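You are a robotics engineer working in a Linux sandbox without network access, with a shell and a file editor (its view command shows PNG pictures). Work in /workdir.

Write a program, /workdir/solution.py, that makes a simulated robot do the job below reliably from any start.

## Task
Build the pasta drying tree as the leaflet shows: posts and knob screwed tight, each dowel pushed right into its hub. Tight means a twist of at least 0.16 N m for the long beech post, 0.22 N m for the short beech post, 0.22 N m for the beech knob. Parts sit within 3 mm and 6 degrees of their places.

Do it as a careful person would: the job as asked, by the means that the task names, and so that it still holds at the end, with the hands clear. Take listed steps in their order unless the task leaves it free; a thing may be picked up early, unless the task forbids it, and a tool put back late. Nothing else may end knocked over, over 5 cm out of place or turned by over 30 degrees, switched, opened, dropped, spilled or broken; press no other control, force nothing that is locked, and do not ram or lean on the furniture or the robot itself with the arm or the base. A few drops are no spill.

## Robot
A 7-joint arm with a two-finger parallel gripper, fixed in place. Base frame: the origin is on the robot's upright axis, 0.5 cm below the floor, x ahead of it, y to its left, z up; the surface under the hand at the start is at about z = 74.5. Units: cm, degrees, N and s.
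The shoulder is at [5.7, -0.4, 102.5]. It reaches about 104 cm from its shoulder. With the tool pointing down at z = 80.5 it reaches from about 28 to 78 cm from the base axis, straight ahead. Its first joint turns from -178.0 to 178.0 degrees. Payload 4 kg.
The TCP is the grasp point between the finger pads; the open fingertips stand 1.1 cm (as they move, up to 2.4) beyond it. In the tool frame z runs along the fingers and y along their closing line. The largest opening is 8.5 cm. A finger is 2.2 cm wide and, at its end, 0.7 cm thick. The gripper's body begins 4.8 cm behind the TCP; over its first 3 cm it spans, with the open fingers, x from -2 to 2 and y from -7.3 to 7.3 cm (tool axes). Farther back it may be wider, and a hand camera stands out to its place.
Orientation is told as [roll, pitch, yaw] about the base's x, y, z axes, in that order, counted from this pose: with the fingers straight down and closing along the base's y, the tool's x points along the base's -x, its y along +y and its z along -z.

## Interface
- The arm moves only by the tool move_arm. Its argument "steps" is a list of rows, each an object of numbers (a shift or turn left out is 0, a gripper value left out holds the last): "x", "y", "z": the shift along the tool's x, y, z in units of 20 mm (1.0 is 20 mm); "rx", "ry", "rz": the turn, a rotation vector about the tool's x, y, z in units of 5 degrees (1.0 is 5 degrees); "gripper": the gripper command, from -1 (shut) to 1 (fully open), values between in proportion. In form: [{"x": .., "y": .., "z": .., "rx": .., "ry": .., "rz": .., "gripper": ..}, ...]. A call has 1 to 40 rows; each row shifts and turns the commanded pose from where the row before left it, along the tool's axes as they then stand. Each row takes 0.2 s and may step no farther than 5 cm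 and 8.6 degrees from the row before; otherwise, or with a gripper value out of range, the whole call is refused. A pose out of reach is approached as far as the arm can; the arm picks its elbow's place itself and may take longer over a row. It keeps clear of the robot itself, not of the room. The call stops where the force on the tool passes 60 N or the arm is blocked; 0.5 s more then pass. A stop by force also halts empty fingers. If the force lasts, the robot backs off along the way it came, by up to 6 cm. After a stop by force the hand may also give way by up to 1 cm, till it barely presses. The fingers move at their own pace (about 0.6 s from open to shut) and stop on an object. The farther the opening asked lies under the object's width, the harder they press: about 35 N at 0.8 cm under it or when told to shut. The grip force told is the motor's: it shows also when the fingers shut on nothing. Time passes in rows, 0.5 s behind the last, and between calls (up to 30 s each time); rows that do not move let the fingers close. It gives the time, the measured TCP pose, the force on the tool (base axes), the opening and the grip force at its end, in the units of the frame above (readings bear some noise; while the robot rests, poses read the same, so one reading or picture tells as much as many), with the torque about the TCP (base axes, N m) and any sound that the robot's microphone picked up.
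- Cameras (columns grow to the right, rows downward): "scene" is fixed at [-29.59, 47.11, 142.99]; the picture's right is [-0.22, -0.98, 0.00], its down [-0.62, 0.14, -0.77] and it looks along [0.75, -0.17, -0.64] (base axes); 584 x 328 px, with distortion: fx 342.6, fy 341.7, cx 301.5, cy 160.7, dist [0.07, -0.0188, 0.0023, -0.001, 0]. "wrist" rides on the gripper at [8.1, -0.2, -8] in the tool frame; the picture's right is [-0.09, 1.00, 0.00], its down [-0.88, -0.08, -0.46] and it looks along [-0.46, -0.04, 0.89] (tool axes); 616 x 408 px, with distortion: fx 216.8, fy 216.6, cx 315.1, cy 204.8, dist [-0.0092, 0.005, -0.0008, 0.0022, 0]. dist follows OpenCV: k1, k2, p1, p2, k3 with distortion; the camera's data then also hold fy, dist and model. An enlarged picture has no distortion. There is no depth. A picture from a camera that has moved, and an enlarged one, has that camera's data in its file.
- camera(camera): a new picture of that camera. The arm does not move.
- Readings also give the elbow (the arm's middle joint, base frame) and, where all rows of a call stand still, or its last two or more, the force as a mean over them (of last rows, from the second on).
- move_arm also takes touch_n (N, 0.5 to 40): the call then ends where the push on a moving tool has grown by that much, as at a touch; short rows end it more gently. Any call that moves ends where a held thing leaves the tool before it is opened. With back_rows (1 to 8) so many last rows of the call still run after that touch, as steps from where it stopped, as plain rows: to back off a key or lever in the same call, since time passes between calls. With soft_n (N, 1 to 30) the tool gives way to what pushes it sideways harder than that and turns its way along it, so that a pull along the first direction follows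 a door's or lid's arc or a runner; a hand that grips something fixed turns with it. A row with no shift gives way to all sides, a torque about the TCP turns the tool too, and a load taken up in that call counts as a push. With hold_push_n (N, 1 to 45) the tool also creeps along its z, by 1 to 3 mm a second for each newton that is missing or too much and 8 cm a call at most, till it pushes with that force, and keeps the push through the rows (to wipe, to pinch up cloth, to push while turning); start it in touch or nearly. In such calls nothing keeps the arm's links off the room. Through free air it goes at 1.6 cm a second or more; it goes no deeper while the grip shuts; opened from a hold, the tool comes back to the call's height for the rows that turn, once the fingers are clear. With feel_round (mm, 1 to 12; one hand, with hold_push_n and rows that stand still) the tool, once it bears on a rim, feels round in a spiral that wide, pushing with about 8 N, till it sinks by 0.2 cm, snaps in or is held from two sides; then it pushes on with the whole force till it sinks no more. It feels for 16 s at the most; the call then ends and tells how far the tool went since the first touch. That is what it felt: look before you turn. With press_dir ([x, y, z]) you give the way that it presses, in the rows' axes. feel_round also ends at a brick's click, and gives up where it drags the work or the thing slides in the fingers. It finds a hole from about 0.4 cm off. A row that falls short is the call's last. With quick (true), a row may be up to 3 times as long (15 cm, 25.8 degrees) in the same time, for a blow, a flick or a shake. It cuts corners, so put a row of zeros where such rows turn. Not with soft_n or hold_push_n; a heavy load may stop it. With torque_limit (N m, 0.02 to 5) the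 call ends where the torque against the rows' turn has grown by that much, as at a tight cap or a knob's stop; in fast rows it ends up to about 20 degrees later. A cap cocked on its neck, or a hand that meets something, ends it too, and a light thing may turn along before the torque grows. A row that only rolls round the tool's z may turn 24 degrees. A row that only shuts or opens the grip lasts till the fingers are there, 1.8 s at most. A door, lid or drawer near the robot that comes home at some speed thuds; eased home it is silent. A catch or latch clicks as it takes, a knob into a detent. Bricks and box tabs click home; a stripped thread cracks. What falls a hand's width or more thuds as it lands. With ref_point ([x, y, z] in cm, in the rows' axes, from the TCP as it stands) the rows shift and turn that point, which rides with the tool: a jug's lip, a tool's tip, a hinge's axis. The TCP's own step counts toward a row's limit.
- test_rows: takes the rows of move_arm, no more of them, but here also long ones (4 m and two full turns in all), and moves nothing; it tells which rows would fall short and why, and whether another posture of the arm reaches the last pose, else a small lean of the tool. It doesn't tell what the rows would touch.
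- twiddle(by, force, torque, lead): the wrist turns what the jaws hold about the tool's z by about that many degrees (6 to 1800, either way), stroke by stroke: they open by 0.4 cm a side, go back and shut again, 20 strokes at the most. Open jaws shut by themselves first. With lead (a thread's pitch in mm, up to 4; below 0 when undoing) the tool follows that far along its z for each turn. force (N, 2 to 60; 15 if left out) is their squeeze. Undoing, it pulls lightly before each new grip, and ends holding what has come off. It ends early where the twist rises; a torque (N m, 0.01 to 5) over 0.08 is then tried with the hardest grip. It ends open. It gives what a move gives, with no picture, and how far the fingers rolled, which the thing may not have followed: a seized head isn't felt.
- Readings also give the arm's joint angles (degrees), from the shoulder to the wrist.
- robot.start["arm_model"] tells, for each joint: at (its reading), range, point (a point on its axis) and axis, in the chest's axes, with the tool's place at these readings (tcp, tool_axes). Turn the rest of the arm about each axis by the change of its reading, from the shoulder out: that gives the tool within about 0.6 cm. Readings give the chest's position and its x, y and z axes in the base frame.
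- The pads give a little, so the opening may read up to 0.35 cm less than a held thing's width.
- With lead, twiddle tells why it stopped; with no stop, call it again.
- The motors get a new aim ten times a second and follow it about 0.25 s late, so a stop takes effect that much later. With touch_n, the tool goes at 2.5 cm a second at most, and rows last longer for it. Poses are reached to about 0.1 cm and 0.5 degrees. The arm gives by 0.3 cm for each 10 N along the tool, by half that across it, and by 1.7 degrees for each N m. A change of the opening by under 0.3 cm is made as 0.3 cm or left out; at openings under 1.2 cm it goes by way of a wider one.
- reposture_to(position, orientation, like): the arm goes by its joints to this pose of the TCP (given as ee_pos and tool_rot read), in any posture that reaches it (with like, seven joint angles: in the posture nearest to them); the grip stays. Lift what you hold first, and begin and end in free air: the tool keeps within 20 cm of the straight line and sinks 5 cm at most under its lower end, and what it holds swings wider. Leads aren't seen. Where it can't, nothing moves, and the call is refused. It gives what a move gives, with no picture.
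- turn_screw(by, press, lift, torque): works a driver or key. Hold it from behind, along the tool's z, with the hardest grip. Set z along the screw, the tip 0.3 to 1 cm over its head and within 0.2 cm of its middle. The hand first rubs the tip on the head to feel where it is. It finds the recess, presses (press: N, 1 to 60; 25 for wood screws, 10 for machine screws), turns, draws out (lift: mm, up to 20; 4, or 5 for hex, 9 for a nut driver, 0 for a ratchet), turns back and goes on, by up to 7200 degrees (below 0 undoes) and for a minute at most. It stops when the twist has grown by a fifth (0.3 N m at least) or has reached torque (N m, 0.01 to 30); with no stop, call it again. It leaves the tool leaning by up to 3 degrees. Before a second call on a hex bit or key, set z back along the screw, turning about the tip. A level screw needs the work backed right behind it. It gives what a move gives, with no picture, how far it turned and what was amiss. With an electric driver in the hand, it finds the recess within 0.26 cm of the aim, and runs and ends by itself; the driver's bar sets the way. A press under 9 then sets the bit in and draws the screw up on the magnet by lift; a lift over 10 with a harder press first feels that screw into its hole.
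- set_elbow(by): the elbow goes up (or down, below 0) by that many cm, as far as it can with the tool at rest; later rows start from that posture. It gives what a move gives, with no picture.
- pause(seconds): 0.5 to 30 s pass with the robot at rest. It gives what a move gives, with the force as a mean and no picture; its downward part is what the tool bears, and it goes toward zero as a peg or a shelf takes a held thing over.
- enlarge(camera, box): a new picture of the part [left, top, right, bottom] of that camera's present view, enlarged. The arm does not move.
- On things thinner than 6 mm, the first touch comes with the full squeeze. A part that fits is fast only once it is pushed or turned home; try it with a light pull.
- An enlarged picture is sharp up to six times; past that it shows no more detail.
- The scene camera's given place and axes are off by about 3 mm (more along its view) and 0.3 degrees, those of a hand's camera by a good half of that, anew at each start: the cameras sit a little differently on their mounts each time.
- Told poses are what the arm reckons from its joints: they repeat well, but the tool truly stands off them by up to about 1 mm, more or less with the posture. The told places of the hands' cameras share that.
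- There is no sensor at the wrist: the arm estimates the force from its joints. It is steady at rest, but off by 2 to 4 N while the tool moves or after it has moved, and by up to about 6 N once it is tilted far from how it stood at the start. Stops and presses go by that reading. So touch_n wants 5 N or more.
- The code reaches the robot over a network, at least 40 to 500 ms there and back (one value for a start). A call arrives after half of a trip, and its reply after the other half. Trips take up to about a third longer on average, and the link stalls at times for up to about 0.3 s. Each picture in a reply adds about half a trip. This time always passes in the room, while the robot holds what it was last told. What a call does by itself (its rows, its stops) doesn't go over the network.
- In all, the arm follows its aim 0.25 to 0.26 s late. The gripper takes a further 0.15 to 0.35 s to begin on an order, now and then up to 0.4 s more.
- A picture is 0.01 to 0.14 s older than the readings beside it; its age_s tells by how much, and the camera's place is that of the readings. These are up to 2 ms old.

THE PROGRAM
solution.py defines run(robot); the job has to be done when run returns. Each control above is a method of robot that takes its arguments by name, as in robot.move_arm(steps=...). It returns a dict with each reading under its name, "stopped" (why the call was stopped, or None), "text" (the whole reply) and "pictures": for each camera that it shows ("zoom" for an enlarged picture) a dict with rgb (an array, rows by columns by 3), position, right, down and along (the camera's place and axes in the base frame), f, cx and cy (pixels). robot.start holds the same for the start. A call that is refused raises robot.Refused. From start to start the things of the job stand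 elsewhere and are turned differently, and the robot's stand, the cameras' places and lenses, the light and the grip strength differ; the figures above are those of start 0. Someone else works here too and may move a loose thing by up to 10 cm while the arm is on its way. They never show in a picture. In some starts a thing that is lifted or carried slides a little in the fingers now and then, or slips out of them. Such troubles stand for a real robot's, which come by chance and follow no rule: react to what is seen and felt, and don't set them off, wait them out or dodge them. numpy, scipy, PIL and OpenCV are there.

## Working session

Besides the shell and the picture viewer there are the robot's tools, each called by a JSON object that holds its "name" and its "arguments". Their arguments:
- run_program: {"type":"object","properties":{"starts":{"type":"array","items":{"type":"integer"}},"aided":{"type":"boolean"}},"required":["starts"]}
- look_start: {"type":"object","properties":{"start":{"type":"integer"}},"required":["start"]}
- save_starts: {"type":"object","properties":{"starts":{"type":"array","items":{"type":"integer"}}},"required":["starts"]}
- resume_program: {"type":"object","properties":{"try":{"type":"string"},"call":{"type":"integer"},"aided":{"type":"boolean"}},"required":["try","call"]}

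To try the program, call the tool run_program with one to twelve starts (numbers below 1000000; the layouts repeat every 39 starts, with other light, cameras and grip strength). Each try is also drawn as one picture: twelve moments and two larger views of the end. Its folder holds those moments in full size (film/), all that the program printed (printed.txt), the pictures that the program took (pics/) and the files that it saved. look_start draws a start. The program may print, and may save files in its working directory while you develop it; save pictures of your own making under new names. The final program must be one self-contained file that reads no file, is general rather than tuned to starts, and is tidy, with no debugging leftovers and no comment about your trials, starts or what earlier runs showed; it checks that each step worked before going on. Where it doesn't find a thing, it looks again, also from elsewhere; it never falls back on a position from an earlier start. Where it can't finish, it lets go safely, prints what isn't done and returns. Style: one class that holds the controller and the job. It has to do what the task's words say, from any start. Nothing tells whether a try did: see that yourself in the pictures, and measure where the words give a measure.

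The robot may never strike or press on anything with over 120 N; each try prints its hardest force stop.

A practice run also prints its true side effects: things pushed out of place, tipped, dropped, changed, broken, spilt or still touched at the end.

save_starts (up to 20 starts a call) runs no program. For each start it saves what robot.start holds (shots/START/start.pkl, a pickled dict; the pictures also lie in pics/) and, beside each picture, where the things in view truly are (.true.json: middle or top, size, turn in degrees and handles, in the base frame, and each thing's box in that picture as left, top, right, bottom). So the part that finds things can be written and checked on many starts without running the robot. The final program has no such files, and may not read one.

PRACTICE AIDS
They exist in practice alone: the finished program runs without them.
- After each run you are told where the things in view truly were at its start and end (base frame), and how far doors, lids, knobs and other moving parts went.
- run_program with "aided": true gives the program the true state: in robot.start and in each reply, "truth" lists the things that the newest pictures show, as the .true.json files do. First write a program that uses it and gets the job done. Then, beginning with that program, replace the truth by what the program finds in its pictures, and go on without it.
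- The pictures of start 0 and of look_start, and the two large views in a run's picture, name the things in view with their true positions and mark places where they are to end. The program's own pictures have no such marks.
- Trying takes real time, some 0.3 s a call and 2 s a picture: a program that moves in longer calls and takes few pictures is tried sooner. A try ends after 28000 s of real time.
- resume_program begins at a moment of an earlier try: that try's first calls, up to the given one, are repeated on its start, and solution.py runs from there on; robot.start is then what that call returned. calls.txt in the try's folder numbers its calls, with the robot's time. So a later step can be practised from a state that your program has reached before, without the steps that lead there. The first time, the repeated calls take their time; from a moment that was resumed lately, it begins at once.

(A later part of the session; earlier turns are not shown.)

{"name": "run_program", "arguments": {"starts": [101,205,309,413,517,621,725,829,933,1037,1141,1245]}}

```text
start 101: the program ran to its end; ended at 1661 s after 729 calls; force stops 0; side effects: none; picture: runs/042_start101/film.png
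truly, at the start (base frame, cm): marble base middle [47.3, -17.4, 76.4], turned -99.0 degrees; green hub middle [40.2, -31.7, 76.1], turned -102.0 degrees; short dowel middle [58.8, 19.9, 76.7], turned -110.0 degrees; short dowel middle [57.7, 17.0, 76.7], turned -110.0 degrees; short dowel middle [56.7, 14.2, 76.7], turned -110.0 degrees; short dowel middle [55.7, 11.4, 76.7], turned -110.0 degrees; short dowel middle [54.6, 8.5, 76.7], turned -110.0 degrees; red hub middle [35.4, 4.6, 76.1], turned 3.0 degrees; long dowel middle [36.7, -44.1, 76.7], turned -62.0 degrees; long dowel middle [38.1, -46.8, 76.7], turned -62.0 degrees; long dowel middle [39.4, -49.2, 76.7], turned -62.0 degrees; long dowel middle [40.9, -52.1, 76.7], turned -62.0 degrees; long dowel middle [42.4, -54.7, 76.7], turned -62.0 degrees; long dowel middle [43.7, -57.2, 76.7], turned -62.0 degrees; long beech post middle [56.9, -29.3, 76.5], turned 73.0 degrees; short beech post middle [53.0, -3.2, 76.5], turned -175.0 degrees
truly, at the end (base frame, cm): marble base middle [47.0, -17.5, 76.4], turned -113.0 degrees; green hub middle [47.0, -17.5, 90.0], turned -88.0 degrees; short dowel middle [50.8, -12.2, 90.1], turned -35.0 degrees; short dowel middle [47.2, -24.0, 90.0], turned -179.0 degrees; short dowel middle [40.9, -19.6, 90.0], turned 109.0 degrees; short dowel middle [43.1, -12.3, 90.0], turned 37.0 degrees; short dowel middle [53.3, -19.3, 90.0], turned -106.0 degrees; red hub middle [47.0, -17.5, 99.7], turned -37.0 degrees; long dowel middle [54.1, -22.8, 99.6], turned -127.0 degrees; long dowel middle [39.9, -12.2, 99.7], turned 53.0 degrees; long dowel middle [55.1, -14.0, 99.7], turned -66.0 degrees; long dowel middle [38.8, -21.0, 99.6], turned 113.0 degrees; long dowel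 middle [48.2, -8.7, 99.7], turned 172.0 degrees; long dowel middle [45.8, -26.3, 99.7], turned -8.0 degrees; long beech post middle [47.0, -17.5, 84.6], turned -138.0 degrees; short beech post middle [47.0, -17.5, 96.7], turned -148.0 degrees
The tree is built.

start 205: the program ran to its end; ended at 1857 s after 672 calls; force stops 0; side effects: none; picture: runs/042_start205/film.png
truly, at the start (base frame, cm): marble base middle [47.8, 25.2, 75.7], turned -70.0 degrees; green hub middle [31.8, 16.9, 75.4], turned -140.0 degrees; short dowel middle [33.7, 62.6, 76.0], turned -23.0 degrees; short dowel middle [36.6, 61.3, 76.0], turned -23.0 degrees; short dowel middle [39.4, 60.2, 76.0], turned -23.0 degrees; short dowel middle [42.6, 58.8, 76.0], turned -23.0 degrees; short dowel middle [45.6, 57.6, 76.0], turned -23.0 degrees; red hub middle [33.6, 39.5, 75.4], turned 76.0 degrees; long dowel middle [63.6, 4.7, 76.0], turned -57.0 degrees; long dowel middle [65.2, 2.2, 76.0], turned -57.0 degrees; long dowel middle [67.1, -0.7, 76.0], turned -57.0 degrees; long dowel middle [68.9, -3.4, 76.0], turned -57.0 degrees; long dowel middle [70.7, -6.0, 76.0], turned -57.0 degrees; long dowel middle [72.5, -8.7, 76.0], turned -57.0 degrees; long beech post middle [60.8, 19.2, 75.8], turned -114.0 degrees; short beech post middle [53.1, 52.0, 75.8], turned -142.0 degrees
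truly, at the end (base frame, cm): marble base middle [46.4, 24.6, 75.7], turned -70.0 degrees; green hub middle [46.4, 24.7, 90.3], turned -139.0 degrees; short dowel middle [49.0, 18.2, 90.3], turned 21.0 degrees; short dowel middle [40.5, 28.3, 90.3], turned -121.0 degrees; short dowel middle [48.0, 31.4, 90.3], turned 167.0 degrees; short dowel middle [53.3, 25.2, 90.3], turned 94.0 degrees; short dowel middle [41.1, 20.2, 90.3], turned -50.0 degrees; red hub middle [46.4, 24.6, 100.7], turned 52.0 degrees; long dowel middle [52.2, 32.1, 100.6], turned -38.0 degrees; long dowel middle [40.4, 17.2, 100.6], turned 141.0 degrees; long dowel middle [55.8, 23.2, 100.7], turned -98.0 degrees; long dowel middle [37.0, 26.0, 100.6], turned 82.0 degrees; long dowel middle [42.9, 33.5, 100.7], turned 21.0 degrees; long dowel middle [49.7, 15.7, 100.7], turned -159.0 degrees; long beech post middle [46.4, 24.6, 84.5], turned -165.0 degrees; short beech post middle [46.4, 24.6, 97.4], turned 152.0 degrees
The tree is built.

start 309: the program ran to its end; ended at 1559 s after 635 calls; force stops 0; side effects: none; picture: runs/042_start309/film.png
truly, at the start (base frame, cm): marble base middle [56.0, 2.5, 75.6], turned 169.0 degrees; green hub middle [42.3, -3.9, 75.3], turned -16.0 degrees; short dowel middle [56.7, 40.9, 75.9], turned -67.0 degrees; short dowel middle [58.0, 37.7, 75.9], turned -67.0 degrees; short dowel middle [59.3, 34.7, 75.9], turned -67.0 degrees; short dowel middle [60.5, 31.7, 75.9], turned -67.0 degrees; short dowel middle [61.7, 29.0, 75.9], turned -67.0 degrees; red hub middle [34.1, -3.6, 75.3], turned -128.0 degrees; long dowel middle [46.3, -23.9, 75.9], turned -92.0 degrees; long dowel middle [46.2, -27.1, 75.9], turned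 -92.0 degrees; long dowel middle [46.1, -30.4, 75.9], turned -92.0 degrees; long dowel middle [45.9, -33.6, 75.9], turned -92.0 degrees; long dowel middle [45.8, -36.8, 75.9], turned -92.0 degrees; long dowel middle [45.7, -40.1, 75.9], turned -92.0 degrees; long beech post middle [52.1, 19.3, 75.6], turned 156.0 degrees; short beech post middle [59.1, -17.4, 75.6], turned -68.0 degrees
truly, at the end (base frame, cm): marble base middle [51.5, 3.5, 75.6], turned 165.0 degrees; green hub middle [51.5, 3.5, 90.1], turned -5.0 degrees; short dowel middle [53.0, -3.3, 90.1], turned -169.0 degrees; short dowel middle [54.2, 9.9, 90.1], turned -23.0 degrees; short dowel middle [46.2, 8.0, 90.1], turned 50.0 degrees; short dowel middle [45.6, -0.2, 90.1], turned 122.0 degrees; short dowel middle [58.5, 2.9, 90.1], turned -95.0 degrees; red hub middle [51.5, 3.5, 100.5], turned -94.0 degrees; long dowel middle [60.1, 7.6, 100.4], turned -64.0 degrees; long dowel middle [43.0, -0.7, 100.5], turned 116.0 degrees; long dowel middle [59.4, -1.8, 100.5], turned -124.0 degrees; long dowel middle [43.7, 8.8, 100.5], turned 56.0 degrees; long dowel middle [50.9, -6.0, 100.5], turned 176.0 degrees; long dowel middle [52.3, 12.9, 100.6], turned -4.0 degrees; long beech post middle [51.5, 3.5, 84.3], turned -146.0 degrees; short beech post middle [51.5, 3.5, 97.3], turned -149.0 degrees
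The tree is built.

start 413: the program ran to its end; ended at 1810 s after 680 calls; force stops 0; side effects: none; picture: runs/042_start413/film.png
truly, at the start (base frame, cm): marble base middle [47.3, -17.4, 76.4], turned -99.0 degrees; green hub middle [40.2, -31.6, 76.1], turned -102.0 degrees; short dowel middle [58.8, 19.9, 76.7], turned -110.0 degrees; short dowel middle [57.7, 17.0, 76.7], turned -110.0 degrees; short dowel middle [56.7, 14.2, 76.7], turned -110.0 degrees; short dowel middle [55.6, 11.4, 76.7], turned -110.0 degrees; short dowel middle [54.6, 8.6, 76.7], turned -110.0 degrees; red hub middle [35.4, 4.6, 76.1], turned 3.0 degrees; long dowel middle [36.7, -44.1, 76.7], turned -62.0 degrees; long dowel middle [38.1, -46.7, 76.7], turned -62.0 degrees; long dowel middle [39.4, -49.2, 76.7], turned -62.0 degrees; long dowel middle [41.0, -52.1, 76.7], turned -62.0 degrees; long dowel middle [42.4, -54.7, 76.7], turned -62.0 degrees; long dowel middle [43.7, -57.2, 76.7], turned -62.0 degrees; long beech post middle [56.9, -29.3, 76.5], turned 73.0 degrees; short beech post middle [53.0, -3.2, 76.5], turned -175.0 degrees
truly, at the end (base frame, cm): marble base middle [47.7, -17.6, 76.4], turned -113.0 degrees; green hub middle [47.7, -17.5, 90.0], turned -92.0 degrees; short dowel middle [51.8, -12.5, 90.0], turned -39.0 degrees; short dowel middle [47.4, -24.1, 90.0], turned 178.0 degrees; short dowel middle [41.4, -19.4, 90.0], turned 106.0 degrees; short dowel middle [44.0, -12.2, 90.0], turned 34.0 degrees; short dowel middle [53.8, -19.7, 90.0], turned -110.0 degrees; red hub middle [47.7, -17.6, 99.7], turned -39.0 degrees; long dowel middle [54.6, -23.2, 99.7], turned -129.0 degrees; long dowel middle [40.9, -12.0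, 99.6], turned 50.0 degrees; long dowel middle [56.0, -14.5, 99.7], turned -69.0 degrees; long dowel middle [39.4, -20.7, 99.7], turned 110.0 degrees; long dowel middle [49.2, -8.9, 99.7], turned -10.0 degrees; long dowel middle [46.2, -26.4, 99.7], turned 170.0 degrees; long beech post middle [47.7, -17.6, 84.6], turned -141.0 degrees; short beech post middle [47.7, -17.6, 96.7], turned -145.0 degrees
The tree is built.

start 517: the program ran to its end; ended at 1895 s after 672 calls; force stops 0; side effects: none; picture: runs/042_start517/film.png
truly, at the start (base frame, cm): marble base middle [47.8, 25.2, 75.7], turned -70.0 degrees; green hub middle [31.8, 16.9, 75.4], turned -140.0 degrees; short dowel middle [33.7, 62.6, 76.0], turned -23.0 degrees; short dowel middle [36.6, 61.3, 76.0], turned -23.0 degrees; short dowel middle [39.4, 60.2, 76.0], turned -23.0 degrees; short dowel middle [42.6, 58.8, 76.0], turned -23.0 degrees; short dowel middle [45.6, 57.6, 76.0], turned -23.0 degrees; red hub middle [33.6, 39.5, 75.4], turned 76.0 degrees; long dowel middle [63.6, 4.7, 76.0], turned -57.0 degrees; long dowel middle [65.2, 2.2, 76.0], turned -57.0 degrees; long dowel middle [67.1, -0.7, 76.0], turned -57.0 degrees; long dowel middle [68.9, -3.4, 76.0], turned -57.0 degrees; long dowel middle [70.7, -6.0, 76.0], turned -57.0 degrees; long dowel middle [72.5, -8.7, 76.0], turned -57.0 degrees; long beech post middle [60.8, 19.2, 75.8], turned -114.0 degrees; short beech post middle [53.1, 52.0, 75.8], turned -142.0 degrees
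truly, at the end (base frame, cm): marble base middle [46.1, 23.3, 75.7], turned -80.0 degrees; green hub middle [46.1, 23.3, 90.3], turned -147.0 degrees; short dowel middle [47.8, 16.6, 90.3], turned 15.0 degrees; short dowel middle [40.6, 27.6, 90.3], turned -128.0 degrees; short dowel middle [48.5, 29.8, 90.3], turned 159.0 degrees; short dowel middle [53.0, 22.9, 90.2], turned 87.0 degrees; short dowel middle [40.2, 19.5, 90.3], turned -57.0 degrees; red hub middle [46.1, 23.3, 100.7], turned 50.0 degrees; long dowel middle [52.2, 30.5, 100.6], turned -40.0 degrees; long dowel middle [39.9, 16.1, 100.7], turned 139.0 degrees; long dowel middle [55.4, 21.5, 100.7], turned -100.0 degrees; long dowel middle [36.7, 25.0, 100.7], turned 80.0 degrees; long dowel middle [42.7, 32.2, 100.7], turned 21.0 degrees; long dowel middle [49.2, 14.3, 100.6], turned -161.0 degrees; long beech post middle [46.1, 23.3, 84.5], turned -176.0 degrees; short beech post middle [46.1, 23.3, 97.4], turned 143.0 degrees
The tree is built.

start 621: the program ran to its end; ended at 1897 s after 713 calls; force stops 0; side effects: none; picture: runs/042_start621/film.png
truly, at the start (base frame, cm): marble base middle [56.0, 2.5, 75.6], turned 169.0 degrees; green hub middle [42.3, -3.9, 75.3], turned -16.0 degrees; short dowel middle [56.7, 40.9, 75.9], turned -67.0 degrees; short dowel middle [58.0, 37.7, 75.9], turned -67.0 degrees; short dowel middle [59.3, 34.7, 75.9], turned -67.0 degrees; short dowel middle [60.6, 31.7, 75.9], turned -67.0 degrees; short dowel middle [61.7, 28.9, 75.9], turned -67.0 degrees; red hub middle [34.1, -3.6, 75.3], turned -128.0 degrees; long dowel middle [46.3, -23.9, 75.9], turned -92.0 degrees; long dowel middle [46.2, -27.1, 75.9], turned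 -92.0 degrees; long dowel middle [46.0, -30.4, 75.9], turned -92.0 degrees; long dowel middle [45.9, -33.6, 75.9], turned -92.0 degrees; long dowel middle [45.8, -36.8, 75.9], turned -92.0 degrees; long dowel middle [45.7, -40.1, 75.9], turned -92.0 degrees; long beech post middle [52.1, 19.2, 75.6], turned 156.0 degrees; short beech post middle [59.1, -17.4, 75.6], turned -68.0 degrees
truly, at the end (base frame, cm): marble base middle [51.7, 1.1, 75.6], turned 165.0 degrees; green hub middle [51.7, 1.1, 90.1], turned -9.0 degrees; short dowel middle [52.8, -5.8, 90.1], turned -171.0 degrees; short dowel middle [54.9, 7.3, 90.1], turned -27.0 degrees; short dowel middle [46.8, 6.0, 90.1], turned 45.0 degrees; short dowel middle [45.5, -2.1, 90.1], turned 117.0 degrees; short dowel middle [58.6, 0.0, 90.1], turned -99.0 degrees; red hub middle [51.7, 1.1, 100.5], turned -102.0 degrees; long dowel middle [60.7, 4.1, 100.5], turned -71.0 degrees; long dowel middle [42.7, -1.9, 100.5], turned 109.0 degrees; long dowel middle [58.9, -5.2, 100.4], turned -131.0 degrees; long dowel middle [44.6, 7.4, 100.5], turned 48.0 degrees; long dowel middle [49.8, -8.2, 100.5], turned 168.0 degrees; long dowel middle [53.6, 10.4, 100.6], turned -11.0 degrees; long beech post middle [51.7, 1.1, 84.3], turned 69.0 degrees; short beech post middle [51.7, 1.1, 97.3], turned -142.0 degrees
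Trouble: the green hub slipped out of the fingers.
The tree is built.

start 725: the program ran to its end; ended at 2160 s after 912 calls; force stops 0; side effects: none; picture: runs/042_start725/film.png
truly, at the start (base frame, cm): marble base middle [47.3, -17.4, 76.4], turned -99.0 degrees; green hub middle [40.2, -31.7, 76.1], turned -102.0 degrees; short dowel middle [58.8, 19.9, 76.7], turned -110.0 degrees; short dowel middle [57.7, 17.0, 76.7], turned -110.0 degrees; short dowel middle [56.7, 14.2, 76.7], turned -110.0 degrees; short dowel middle [55.7, 11.4, 76.7], turned -110.0 degrees; short dowel middle [54.6, 8.5, 76.7], turned -110.0 degrees; red hub middle [35.4, 4.6, 76.1], turned 3.0 degrees; long dowel middle [36.7, -44.1, 76.7], turned -62.0 degrees; long dowel middle [38.1, -46.8, 76.7], turned -62.0 degrees; long dowel middle [39.4, -49.2, 76.7], turned -62.0 degrees; long dowel middle [40.9, -52.1, 76.7], turned -62.0 degrees; long dowel middle [42.4, -54.7, 76.7], turned -62.0 degrees; long dowel middle [43.7, -57.2, 76.7], turned -62.0 degrees; long beech post middle [56.9, -29.3, 76.5], turned 73.0 degrees; short beech post middle [53.0, -3.2, 76.5], turned -175.0 degrees
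truly, at the end (base frame, cm): marble base middle [49.8, -7.3, 76.4], turned -107.0 degrees; green hub middle [49.8, -7.3, 90.0], turned -86.0 degrees; short dowel middle [53.2, -1.8, 90.0], turned -32.0 degrees; short dowel middle [50.2, -13.8, 90.0], turned -177.0 degrees; short dowel middle [43.7, -9.7, 90.0], turned 111.0 degrees; short dowel middle [45.7, -2.3, 90.0], turned 39.0 degrees; short dowel middle [56.1, -9.0, 90.0], turned -105.0 degrees; red hub middle [49.8, -7.4, 99.7], turned -40.0 degrees; long dowel middle [55.0, 4.4, 75.4], turned 96.0 degrees; long dowel middle [56.5, -13.1, 99.6], turned -130.0 degrees; long dowel middle [43.0, -1.6, 99.7], turned 50.0 degrees; long dowel middle [41.4, -10.4, 99.7], turned 110.0 degrees; long dowel middle [58.1, -4.4, 99.7], turned -70.0 degrees; long dowel middle [51.4, 1.4, 99.9], turned -12.0 degrees; long beech post middle [49.8, -7.3, 84.6], turned -135.0 degrees; short beech post middle [49.8, -7.3, 96.7], turned 122.0 degrees
Trouble: the short post is not where it was.
Trouble: the long dowel sits badly in the fingers.
Trouble: the long dowel sits badly in the fingers.
Trouble: the long dowel slipped out of the fingers.
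Trouble: the long dowel has not stayed in its hole.
Trouble: the long dowel sits badly in the fingers.
Trouble: the red hub is not where it was.
Trouble: the red hub is not where it was.
Trouble: the red hub is not where it was.
Not done: push in long dowel 5, push in long dowel 6.

start 829: the program ran to its end; ended at 980 s after 249 calls; force stops 0; side effects: none; picture: runs/042_start829/film.png
truly, at the start (base frame, cm): marble base middle [47.8, 25.3, 75.7], turned -70.0 degrees; green hub middle [31.8, 16.9, 75.4], turned -140.0 degrees; short dowel middle [33.6, 62.6, 76.0], turned -23.0 degrees; short dowel middle [36.6, 61.3, 76.0], turned -23.0 degrees; short dowel middle [39.4, 60.2, 76.0], turned -23.0 degrees; short dowel middle [42.6, 58.9, 76.0], turned -23.0 degrees; short dowel middle [45.6, 57.6, 76.0], turned -23.0 degrees; red hub middle [33.6, 39.5, 75.4], turned 76.0 degrees; long dowel middle [63.6, 4.8, 76.0], turned -57.0 degrees; long dowel middle [65.2, 2.2, 76.0], turned -57.0 degrees; long dowel middle [67.1, -0.6, 76.0], turned -57.0 degrees; long dowel middle [68.9, -3.3, 76.0], turned -57.0 degrees; long dowel middle [70.7, -6.0, 76.0], turned -57.0 degrees; long dowel middle [72.5, -8.7, 76.0], turned -57.0 degrees; long beech post middle [60.8, 19.2, 75.8], turned -114.0 degrees; short beech post middle [53.0, 52.0, 75.8], turned -142.0 degrees
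truly, at the end (base frame, cm): marble base middle [44.4, 25.3, 75.7], turned -79.0 degrees; green hub middle [44.4, 25.3, 90.3], turned -145.0 degrees; short dowel middle [33.7, 62.6, 76.0], turned -23.0 degrees; short dowel middle [36.7, 61.3, 76.0], turned -23.0 degrees; short dowel middle [39.6, 60.1, 76.0], turned -23.0 degrees; short dowel middle [42.6, 58.8, 76.0], turned -23.0 degrees; short dowel middle [38.0, 20.8, 90.3], turned -55.0 degrees; red hub middle [44.3, 25.3, 100.7], turned 44.0 degrees; long dowel middle [63.6, 4.8, 76.0], turned -57.0 degrees; long dowel middle [65.2, 2.2, 76.0], turned -57.0 degrees; long dowel middle [67.1, -0.6, 76.0], turned -57.0 degrees; long dowel middle [68.9, -3.3, 76.0], turned -57.0 degrees; long dowel middle [70.7, -6.0, 76.0], turned -57.0 degrees; long dowel middle [72.5, -8.7, 76.0], turned -57.0 degrees; long beech post middle [44.4, 25.3, 84.5], turned -167.0 degrees; short beech post middle [44.4, 25.3, 97.4], turned -45.0 degrees
Trouble: the arm was stopped on its way.
Trouble: the arm was stopped on its way.
Trouble: the arm was stopped on its way.
Trouble: the arm was stopped on its way.
Trouble: the arm was stopped on its way.
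Trouble: the arm was stopped on its way.
Not done: push in short dowel 1, push in short dowel 2, push in short dowel 3, push in short dowel 4, push in short dowel 5, push in long dowel 1, push in long dowel 2, push in long dowel 3, push in long dowel 4, push in long dowel 5, push in long dowel 6.

start 933: the program ran to its end; ended at 1612 s after 638 calls; force stops 0; side effects: none; picture: runs/042_start933/film.png
truly, at the start (base frame, cm): marble base middle [56.0, 2.5, 75.6], turned 169.0 degrees; green hub middle [42.3, -3.9, 75.3], turned -16.0 degrees; short dowel middle [56.7, 40.9, 75.9], turned -67.0 degrees; short dowel middle [58.0, 37.7, 75.9], turned -67.0 degrees; short dowel middle [59.3, 34.7, 75.9], turned -67.0 degrees; short dowel middle [60.5, 31.7, 75.9], turned -67.0 degrees; short dowel middle [61.7, 29.0, 75.9], turned -67.0 degrees; red hub middle [34.1, -3.6, 75.3], turned -128.0 degrees; long dowel middle [46.3, -23.9, 75.9], turned -92.0 degrees; long dowel middle [46.2, -27.1, 75.9], turned -92.0 degrees; long dowel middle [46.1, -30.4, 75.9], turned -92.0 degrees; long dowel middle [45.9, -33.6, 75.9], turned -92.0 degrees; long dowel middle [45.8, -36.8, 75.9], turned -92.0 degrees; long dowel middle [45.7, -40.1, 75.9], turned -92.0 degrees; long beech post middle [52.1, 19.3, 75.6], turned 156.0 degrees; short beech post middle [59.1, -17.4, 75.6], turned -68.0 degrees
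truly, at the end (base frame, cm): marble base middle [51.8, 3.4, 75.6], turned 159.0 degrees; green hub middle [51.8, 3.4, 90.1], turned -5.0 degrees; short dowel middle [53.3, -3.4, 90.1], turned -168.0 degrees; short dowel middle [54.5, 9.9, 90.1], turned -22.0 degrees; short dowel middle [46.6, 8.0, 90.1], turned 50.0 degrees; short dowel middle [45.9, -0.2, 90.1], turned 121.0 degrees; short dowel middle [58.8, 2.8, 90.1], turned -95.0 degrees; red hub middle [51.8, 3.4, 100.5], turned -94.0 degrees; long dowel middle [60.3, 7.7, 100.5], turned -63.0 degrees; long dowel middle [43.3, -0.9, 100.5], turned 117.0 degrees; long dowel middle [59.8, -1.8, 100.5], turned -123.0 degrees; long dowel middle [43.9, 8.6, 100.4], turned 57.0 degrees; long dowel middle [51.2, -6.1, 100.5], turned 176.0 degrees; long dowel middle [52.5, 12.9, 100.6], turned -4.0 degrees; long beech post middle [51.8, 3.4, 84.3], turned -147.0 degrees; short beech post middle [51.8, 3.4, 97.3], turned -148.0 degrees
The tree is built.

start 1037: the program ran to its end; ended at 1597 s after 624 calls; force stops 0; side effects: none; picture: runs/042_start1037/film.png
truly, at the start (base frame, cm): marble base middle [47.3, -17.4, 76.4], turned -99.0 degrees; green hub middle [40.2, -31.7, 76.1], turned -102.0 degrees; short dowel middle [58.8, 19.9, 76.7], turned -110.0 degrees; short dowel middle [57.7, 17.0, 76.7], turned -110.0 degrees; short dowel middle [56.7, 14.2, 76.7], turned -110.0 degrees; short dowel middle [55.7, 11.4, 76.7], turned -110.0 degrees; short dowel middle [54.6, 8.5, 76.7], turned -110.0 degrees; red hub middle [35.4, 4.6, 76.1], turned 3.0 degrees; long dowel middle [36.7, -44.1, 76.7], turned -62.0 degrees; long dowel middle [38.1, -46.8, 76.7], turned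 -62.0 degrees; long dowel middle [39.4, -49.2, 76.7], turned -62.0 degrees; long dowel middle [40.9, -52.1, 76.7], turned -62.0 degrees; long dowel middle [42.4, -54.7, 76.7], turned -62.0 degrees; long dowel middle [43.7, -57.2, 76.7], turned -62.0 degrees; long beech post middle [56.9, -29.3, 76.5], turned 73.0 degrees; short beech post middle [53.0, -3.2, 76.5], turned -175.0 degrees
truly, at the end (base frame, cm): marble base middle [47.5, -17.5, 76.4], turned -116.0 degrees; green hub middle [47.5, -17.4, 90.0], turned -89.0 degrees; short dowel middle [51.3, -12.1, 90.0], turned -35.0 degrees; short dowel middle [47.5, -23.9, 90.0], turned 180.0 degrees; short dowel middle [41.3, -19.5, 90.0], turned 108.0 degrees; short dowel middle [43.7, -12.2, 90.0], turned 36.0 degrees; short dowel middle [53.7, -19.4, 90.0], turned -108.0 degrees; red hub middle [47.6, -17.4, 99.7], turned -61.0 degrees; long dowel middle [56.4, -17.6, 99.7], turned -91.0 degrees; long dowel middle [38.7, -17.3, 99.7], turned 89.0 degrees; long dowel middle [51.9, -25.2, 99.7], turned -151.0 degrees; long dowel middle [43.2, -9.7, 99.7], turned 30.0 degrees; long dowel middle [42.9, -25.0, 99.7], turned 148.0 degrees; long dowel middle [52.1, -9.8, 99.7], turned 150.0 degrees; long beech post middle [47.5, -17.5, 84.6], turned -143.0 degrees; short beech post middle [47.5, -17.5, 96.7], turned -148.0 degrees
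Trouble: the red hub slipped out of the fingers.
The tree is built.

start 1141: the program ran to its end; ended at 1847 s after 607 calls; force stops 0; side effects: none; picture: runs/042_start1141/film.png
truly, at the start (base frame, cm): marble base middle [47.8, 25.2, 75.7], turned -70.0 degrees; green hub middle [31.8, 16.9, 75.4], turned -140.0 degrees; short dowel middle [33.7, 62.6, 76.0], turned -23.0 degrees; short dowel middle [36.6, 61.3, 76.0], turned -23.0 degrees; short dowel middle [39.4, 60.2, 76.0], turned -23.0 degrees; short dowel middle [42.6, 58.8, 76.0], turned -23.0 degrees; short dowel middle [45.6, 57.6, 76.0], turned -23.0 degrees; red hub middle [33.6, 39.5, 75.4], turned 76.0 degrees; long dowel middle [63.6, 4.7, 76.0], turned -57.0 degrees; long dowel middle [65.2, 2.2, 76.0], turned -57.0 degrees; long dowel middle [67.1, -0.7, 76.0], turned -57.0 degrees; long dowel middle [68.9, -3.4, 76.0], turned -57.0 degrees; long dowel middle [70.7, -6.0, 76.0], turned -57.0 degrees; long dowel middle [72.5, -8.7, 76.0], turned -57.0 degrees; long beech post middle [60.8, 19.2, 75.8], turned -114.0 degrees; short beech post middle [53.1, 52.0, 75.8], turned -142.0 degrees
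truly, at the end (base frame, cm): marble base middle [45.5, 23.6, 75.7], turned -81.0 degrees; green hub middle [45.5, 23.7, 90.3], turned -150.0 degrees; short dowel middle [40.2, 28.2, 90.4], turned -131.0 degrees; short dowel middle [46.9, 16.8, 90.3], turned 12.0 degrees; short dowel middle [52.5, 23.0, 90.3], turned 84.0 degrees; short dowel middle [48.3, 30.0, 90.3], turned 156.0 degrees; short dowel middle [39.5, 20.1, 90.3], turned -59.0 degrees; red hub middle [45.5, 23.6, 100.7], turned 46.0 degrees; long dowel middle [52.2, 30.4, 100.7], turned -45.0 degrees; long dowel middle [38.8, 16.9, 100.7], turned 135.0 degrees; long dowel middle [54.7, 21.3, 100.7], turned -104.0 degrees; long dowel middle [36.3, 26.1, 100.7], turned 75.0 degrees; long dowel middle [43.0, 32.8, 100.7], turned 15.0 degrees; long dowel middle [48.0, 14.5, 100.6], turned -165.0 degrees; long beech post middle [45.5, 23.6, 84.5], turned -48.0 degrees; short beech post middle [45.5, 23.6, 97.4], turned 147.0 degrees
The tree is built.

start 1245: the program ran to its end; ended at 1699 s after 627 calls; force stops 0; side effects: none; picture: runs/042_start1245/film.png
truly, at the start (base frame, cm): marble base middle [56.0, 2.5, 75.6], turned 169.0 degrees; green hub middle [42.3, -3.9, 75.3], turned -16.0 degrees; short dowel middle [56.7, 40.9, 75.9], turned -67.0 degrees; short dowel middle [58.0, 37.7, 75.9], turned -67.0 degrees; short dowel middle [59.3, 34.7, 75.9], turned -67.0 degrees; short dowel middle [60.6, 31.7, 75.9], turned -67.0 degrees; short dowel middle [61.7, 28.9, 75.9], turned -67.0 degrees; red hub middle [34.1, -3.6, 75.3], turned -128.0 degrees; long dowel middle [46.3, -23.9, 75.9], turned -92.0 degrees; long dowel middle [46.2, -27.1, 75.9], turned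 -92.0 degrees; long dowel middle [46.0, -30.4, 75.9], turned -92.0 degrees; long dowel middle [45.9, -33.6, 75.9], turned -92.0 degrees; long dowel middle [45.8, -36.8, 75.9], turned -92.0 degrees; long dowel middle [45.7, -40.1, 75.9], turned -92.0 degrees; long beech post middle [52.1, 19.2, 75.6], turned 156.0 degrees; short beech post middle [59.1, -17.4, 75.6], turned -68.0 degrees
truly, at the end (base frame, cm): marble base middle [51.7, 3.2, 75.6], turned 154.0 degrees; green hub middle [51.7, 3.3, 90.1], turned -10.0 degrees; short dowel middle [52.6, -3.7, 90.1], turned -173.0 degrees; short dowel middle [55.0, 9.4, 90.1], turned -28.0 degrees; short dowel middle [46.9, 8.3, 90.2], turned 44.0 degrees; short dowel middle [45.5, 0.3, 90.1], turned 115.0 degrees; short dowel middle [58.6, 2.0, 90.1], turned -101.0 degrees; red hub middle [51.7, 3.2, 100.5], turned -94.0 degrees; long dowel middle [43.2, -0.9, 100.5], turned 116.0 degrees; long dowel middle [60.3, 7.4, 100.4], turned -64.0 degrees; long dowel middle [59.6, -2.0, 100.4], turned -124.0 degrees; long dowel middle [43.8, 8.5, 100.5], turned 57.0 degrees; long dowel middle [51.1, -6.2, 100.5], turned 177.0 degrees; long dowel middle [52.3, 12.7, 100.5], turned -3.0 degrees; long beech post middle [51.7, 3.2, 84.3], turned -155.0 degrees; short beech post middle [51.7, 3.2, 97.3], turned -155.0 degrees
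The tree is built.
```

```bash
cd /workdir; for r in runs/042_*; do echo "${r#runs/}: $(grep . $r/printed.txt | tr '\n' ' ' | cut -c1-400)"; done
```

```text
042_start101: The tree is built. 
042_start1037: Trouble: the red hub slipped out of the fingers. The tree is built. 
042_start1141: The tree is built. 
042_start1245: The tree is built. 
042_start205: The tree is built. 
042_start309: The tree is built. 
042_start413: The tree is built. 
042_start517: The tree is built. 
042_start621: Trouble: the green hub slipped out of the fingers. The tree is built. 
042_start725: Trouble: the short post is not where it was. Trouble: the long dowel sits badly in the fingers. Trouble: the long dowel sits badly in the fingers. Trouble: the long dowel slipped out of the fingers. Trouble: the long dowel has not stayed in its hole. Trouble: the long dowel sits badly in the fingers. Trouble: the red hub is not where it was. Trouble: the red hub is not where it was. Trouble: the r
042_start829: Trouble: the arm was stopped on its way. Trouble: the arm was stopped on its way. Trouble: the arm was stopped on its way. Trouble: the arm was stopped on its way. Trouble: the arm was stopped on its way. Trouble: the arm was stopped on its way. Not done: push in short dowel 1, push in short dowel 2, push in short dowel 3, push in short dowel 4, push in short dowel 5, push in long dowel 1, push in
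042_start933: The tree is built. 
```

```bash
cd /workdir && ls && ls runs | tail -20
```

```text
dev
pics
runs
shots
solution.py
start0
view
039_start73
039_start74
039_start75
039_start76
039_start77
039_start80
040_start62
041_start62
042_start101
042_start1037
042_start1141
042_start1245
042_start205
042_start309
042_start413
042_start517
042_start621
042_start725
042_start829
042_start933
```

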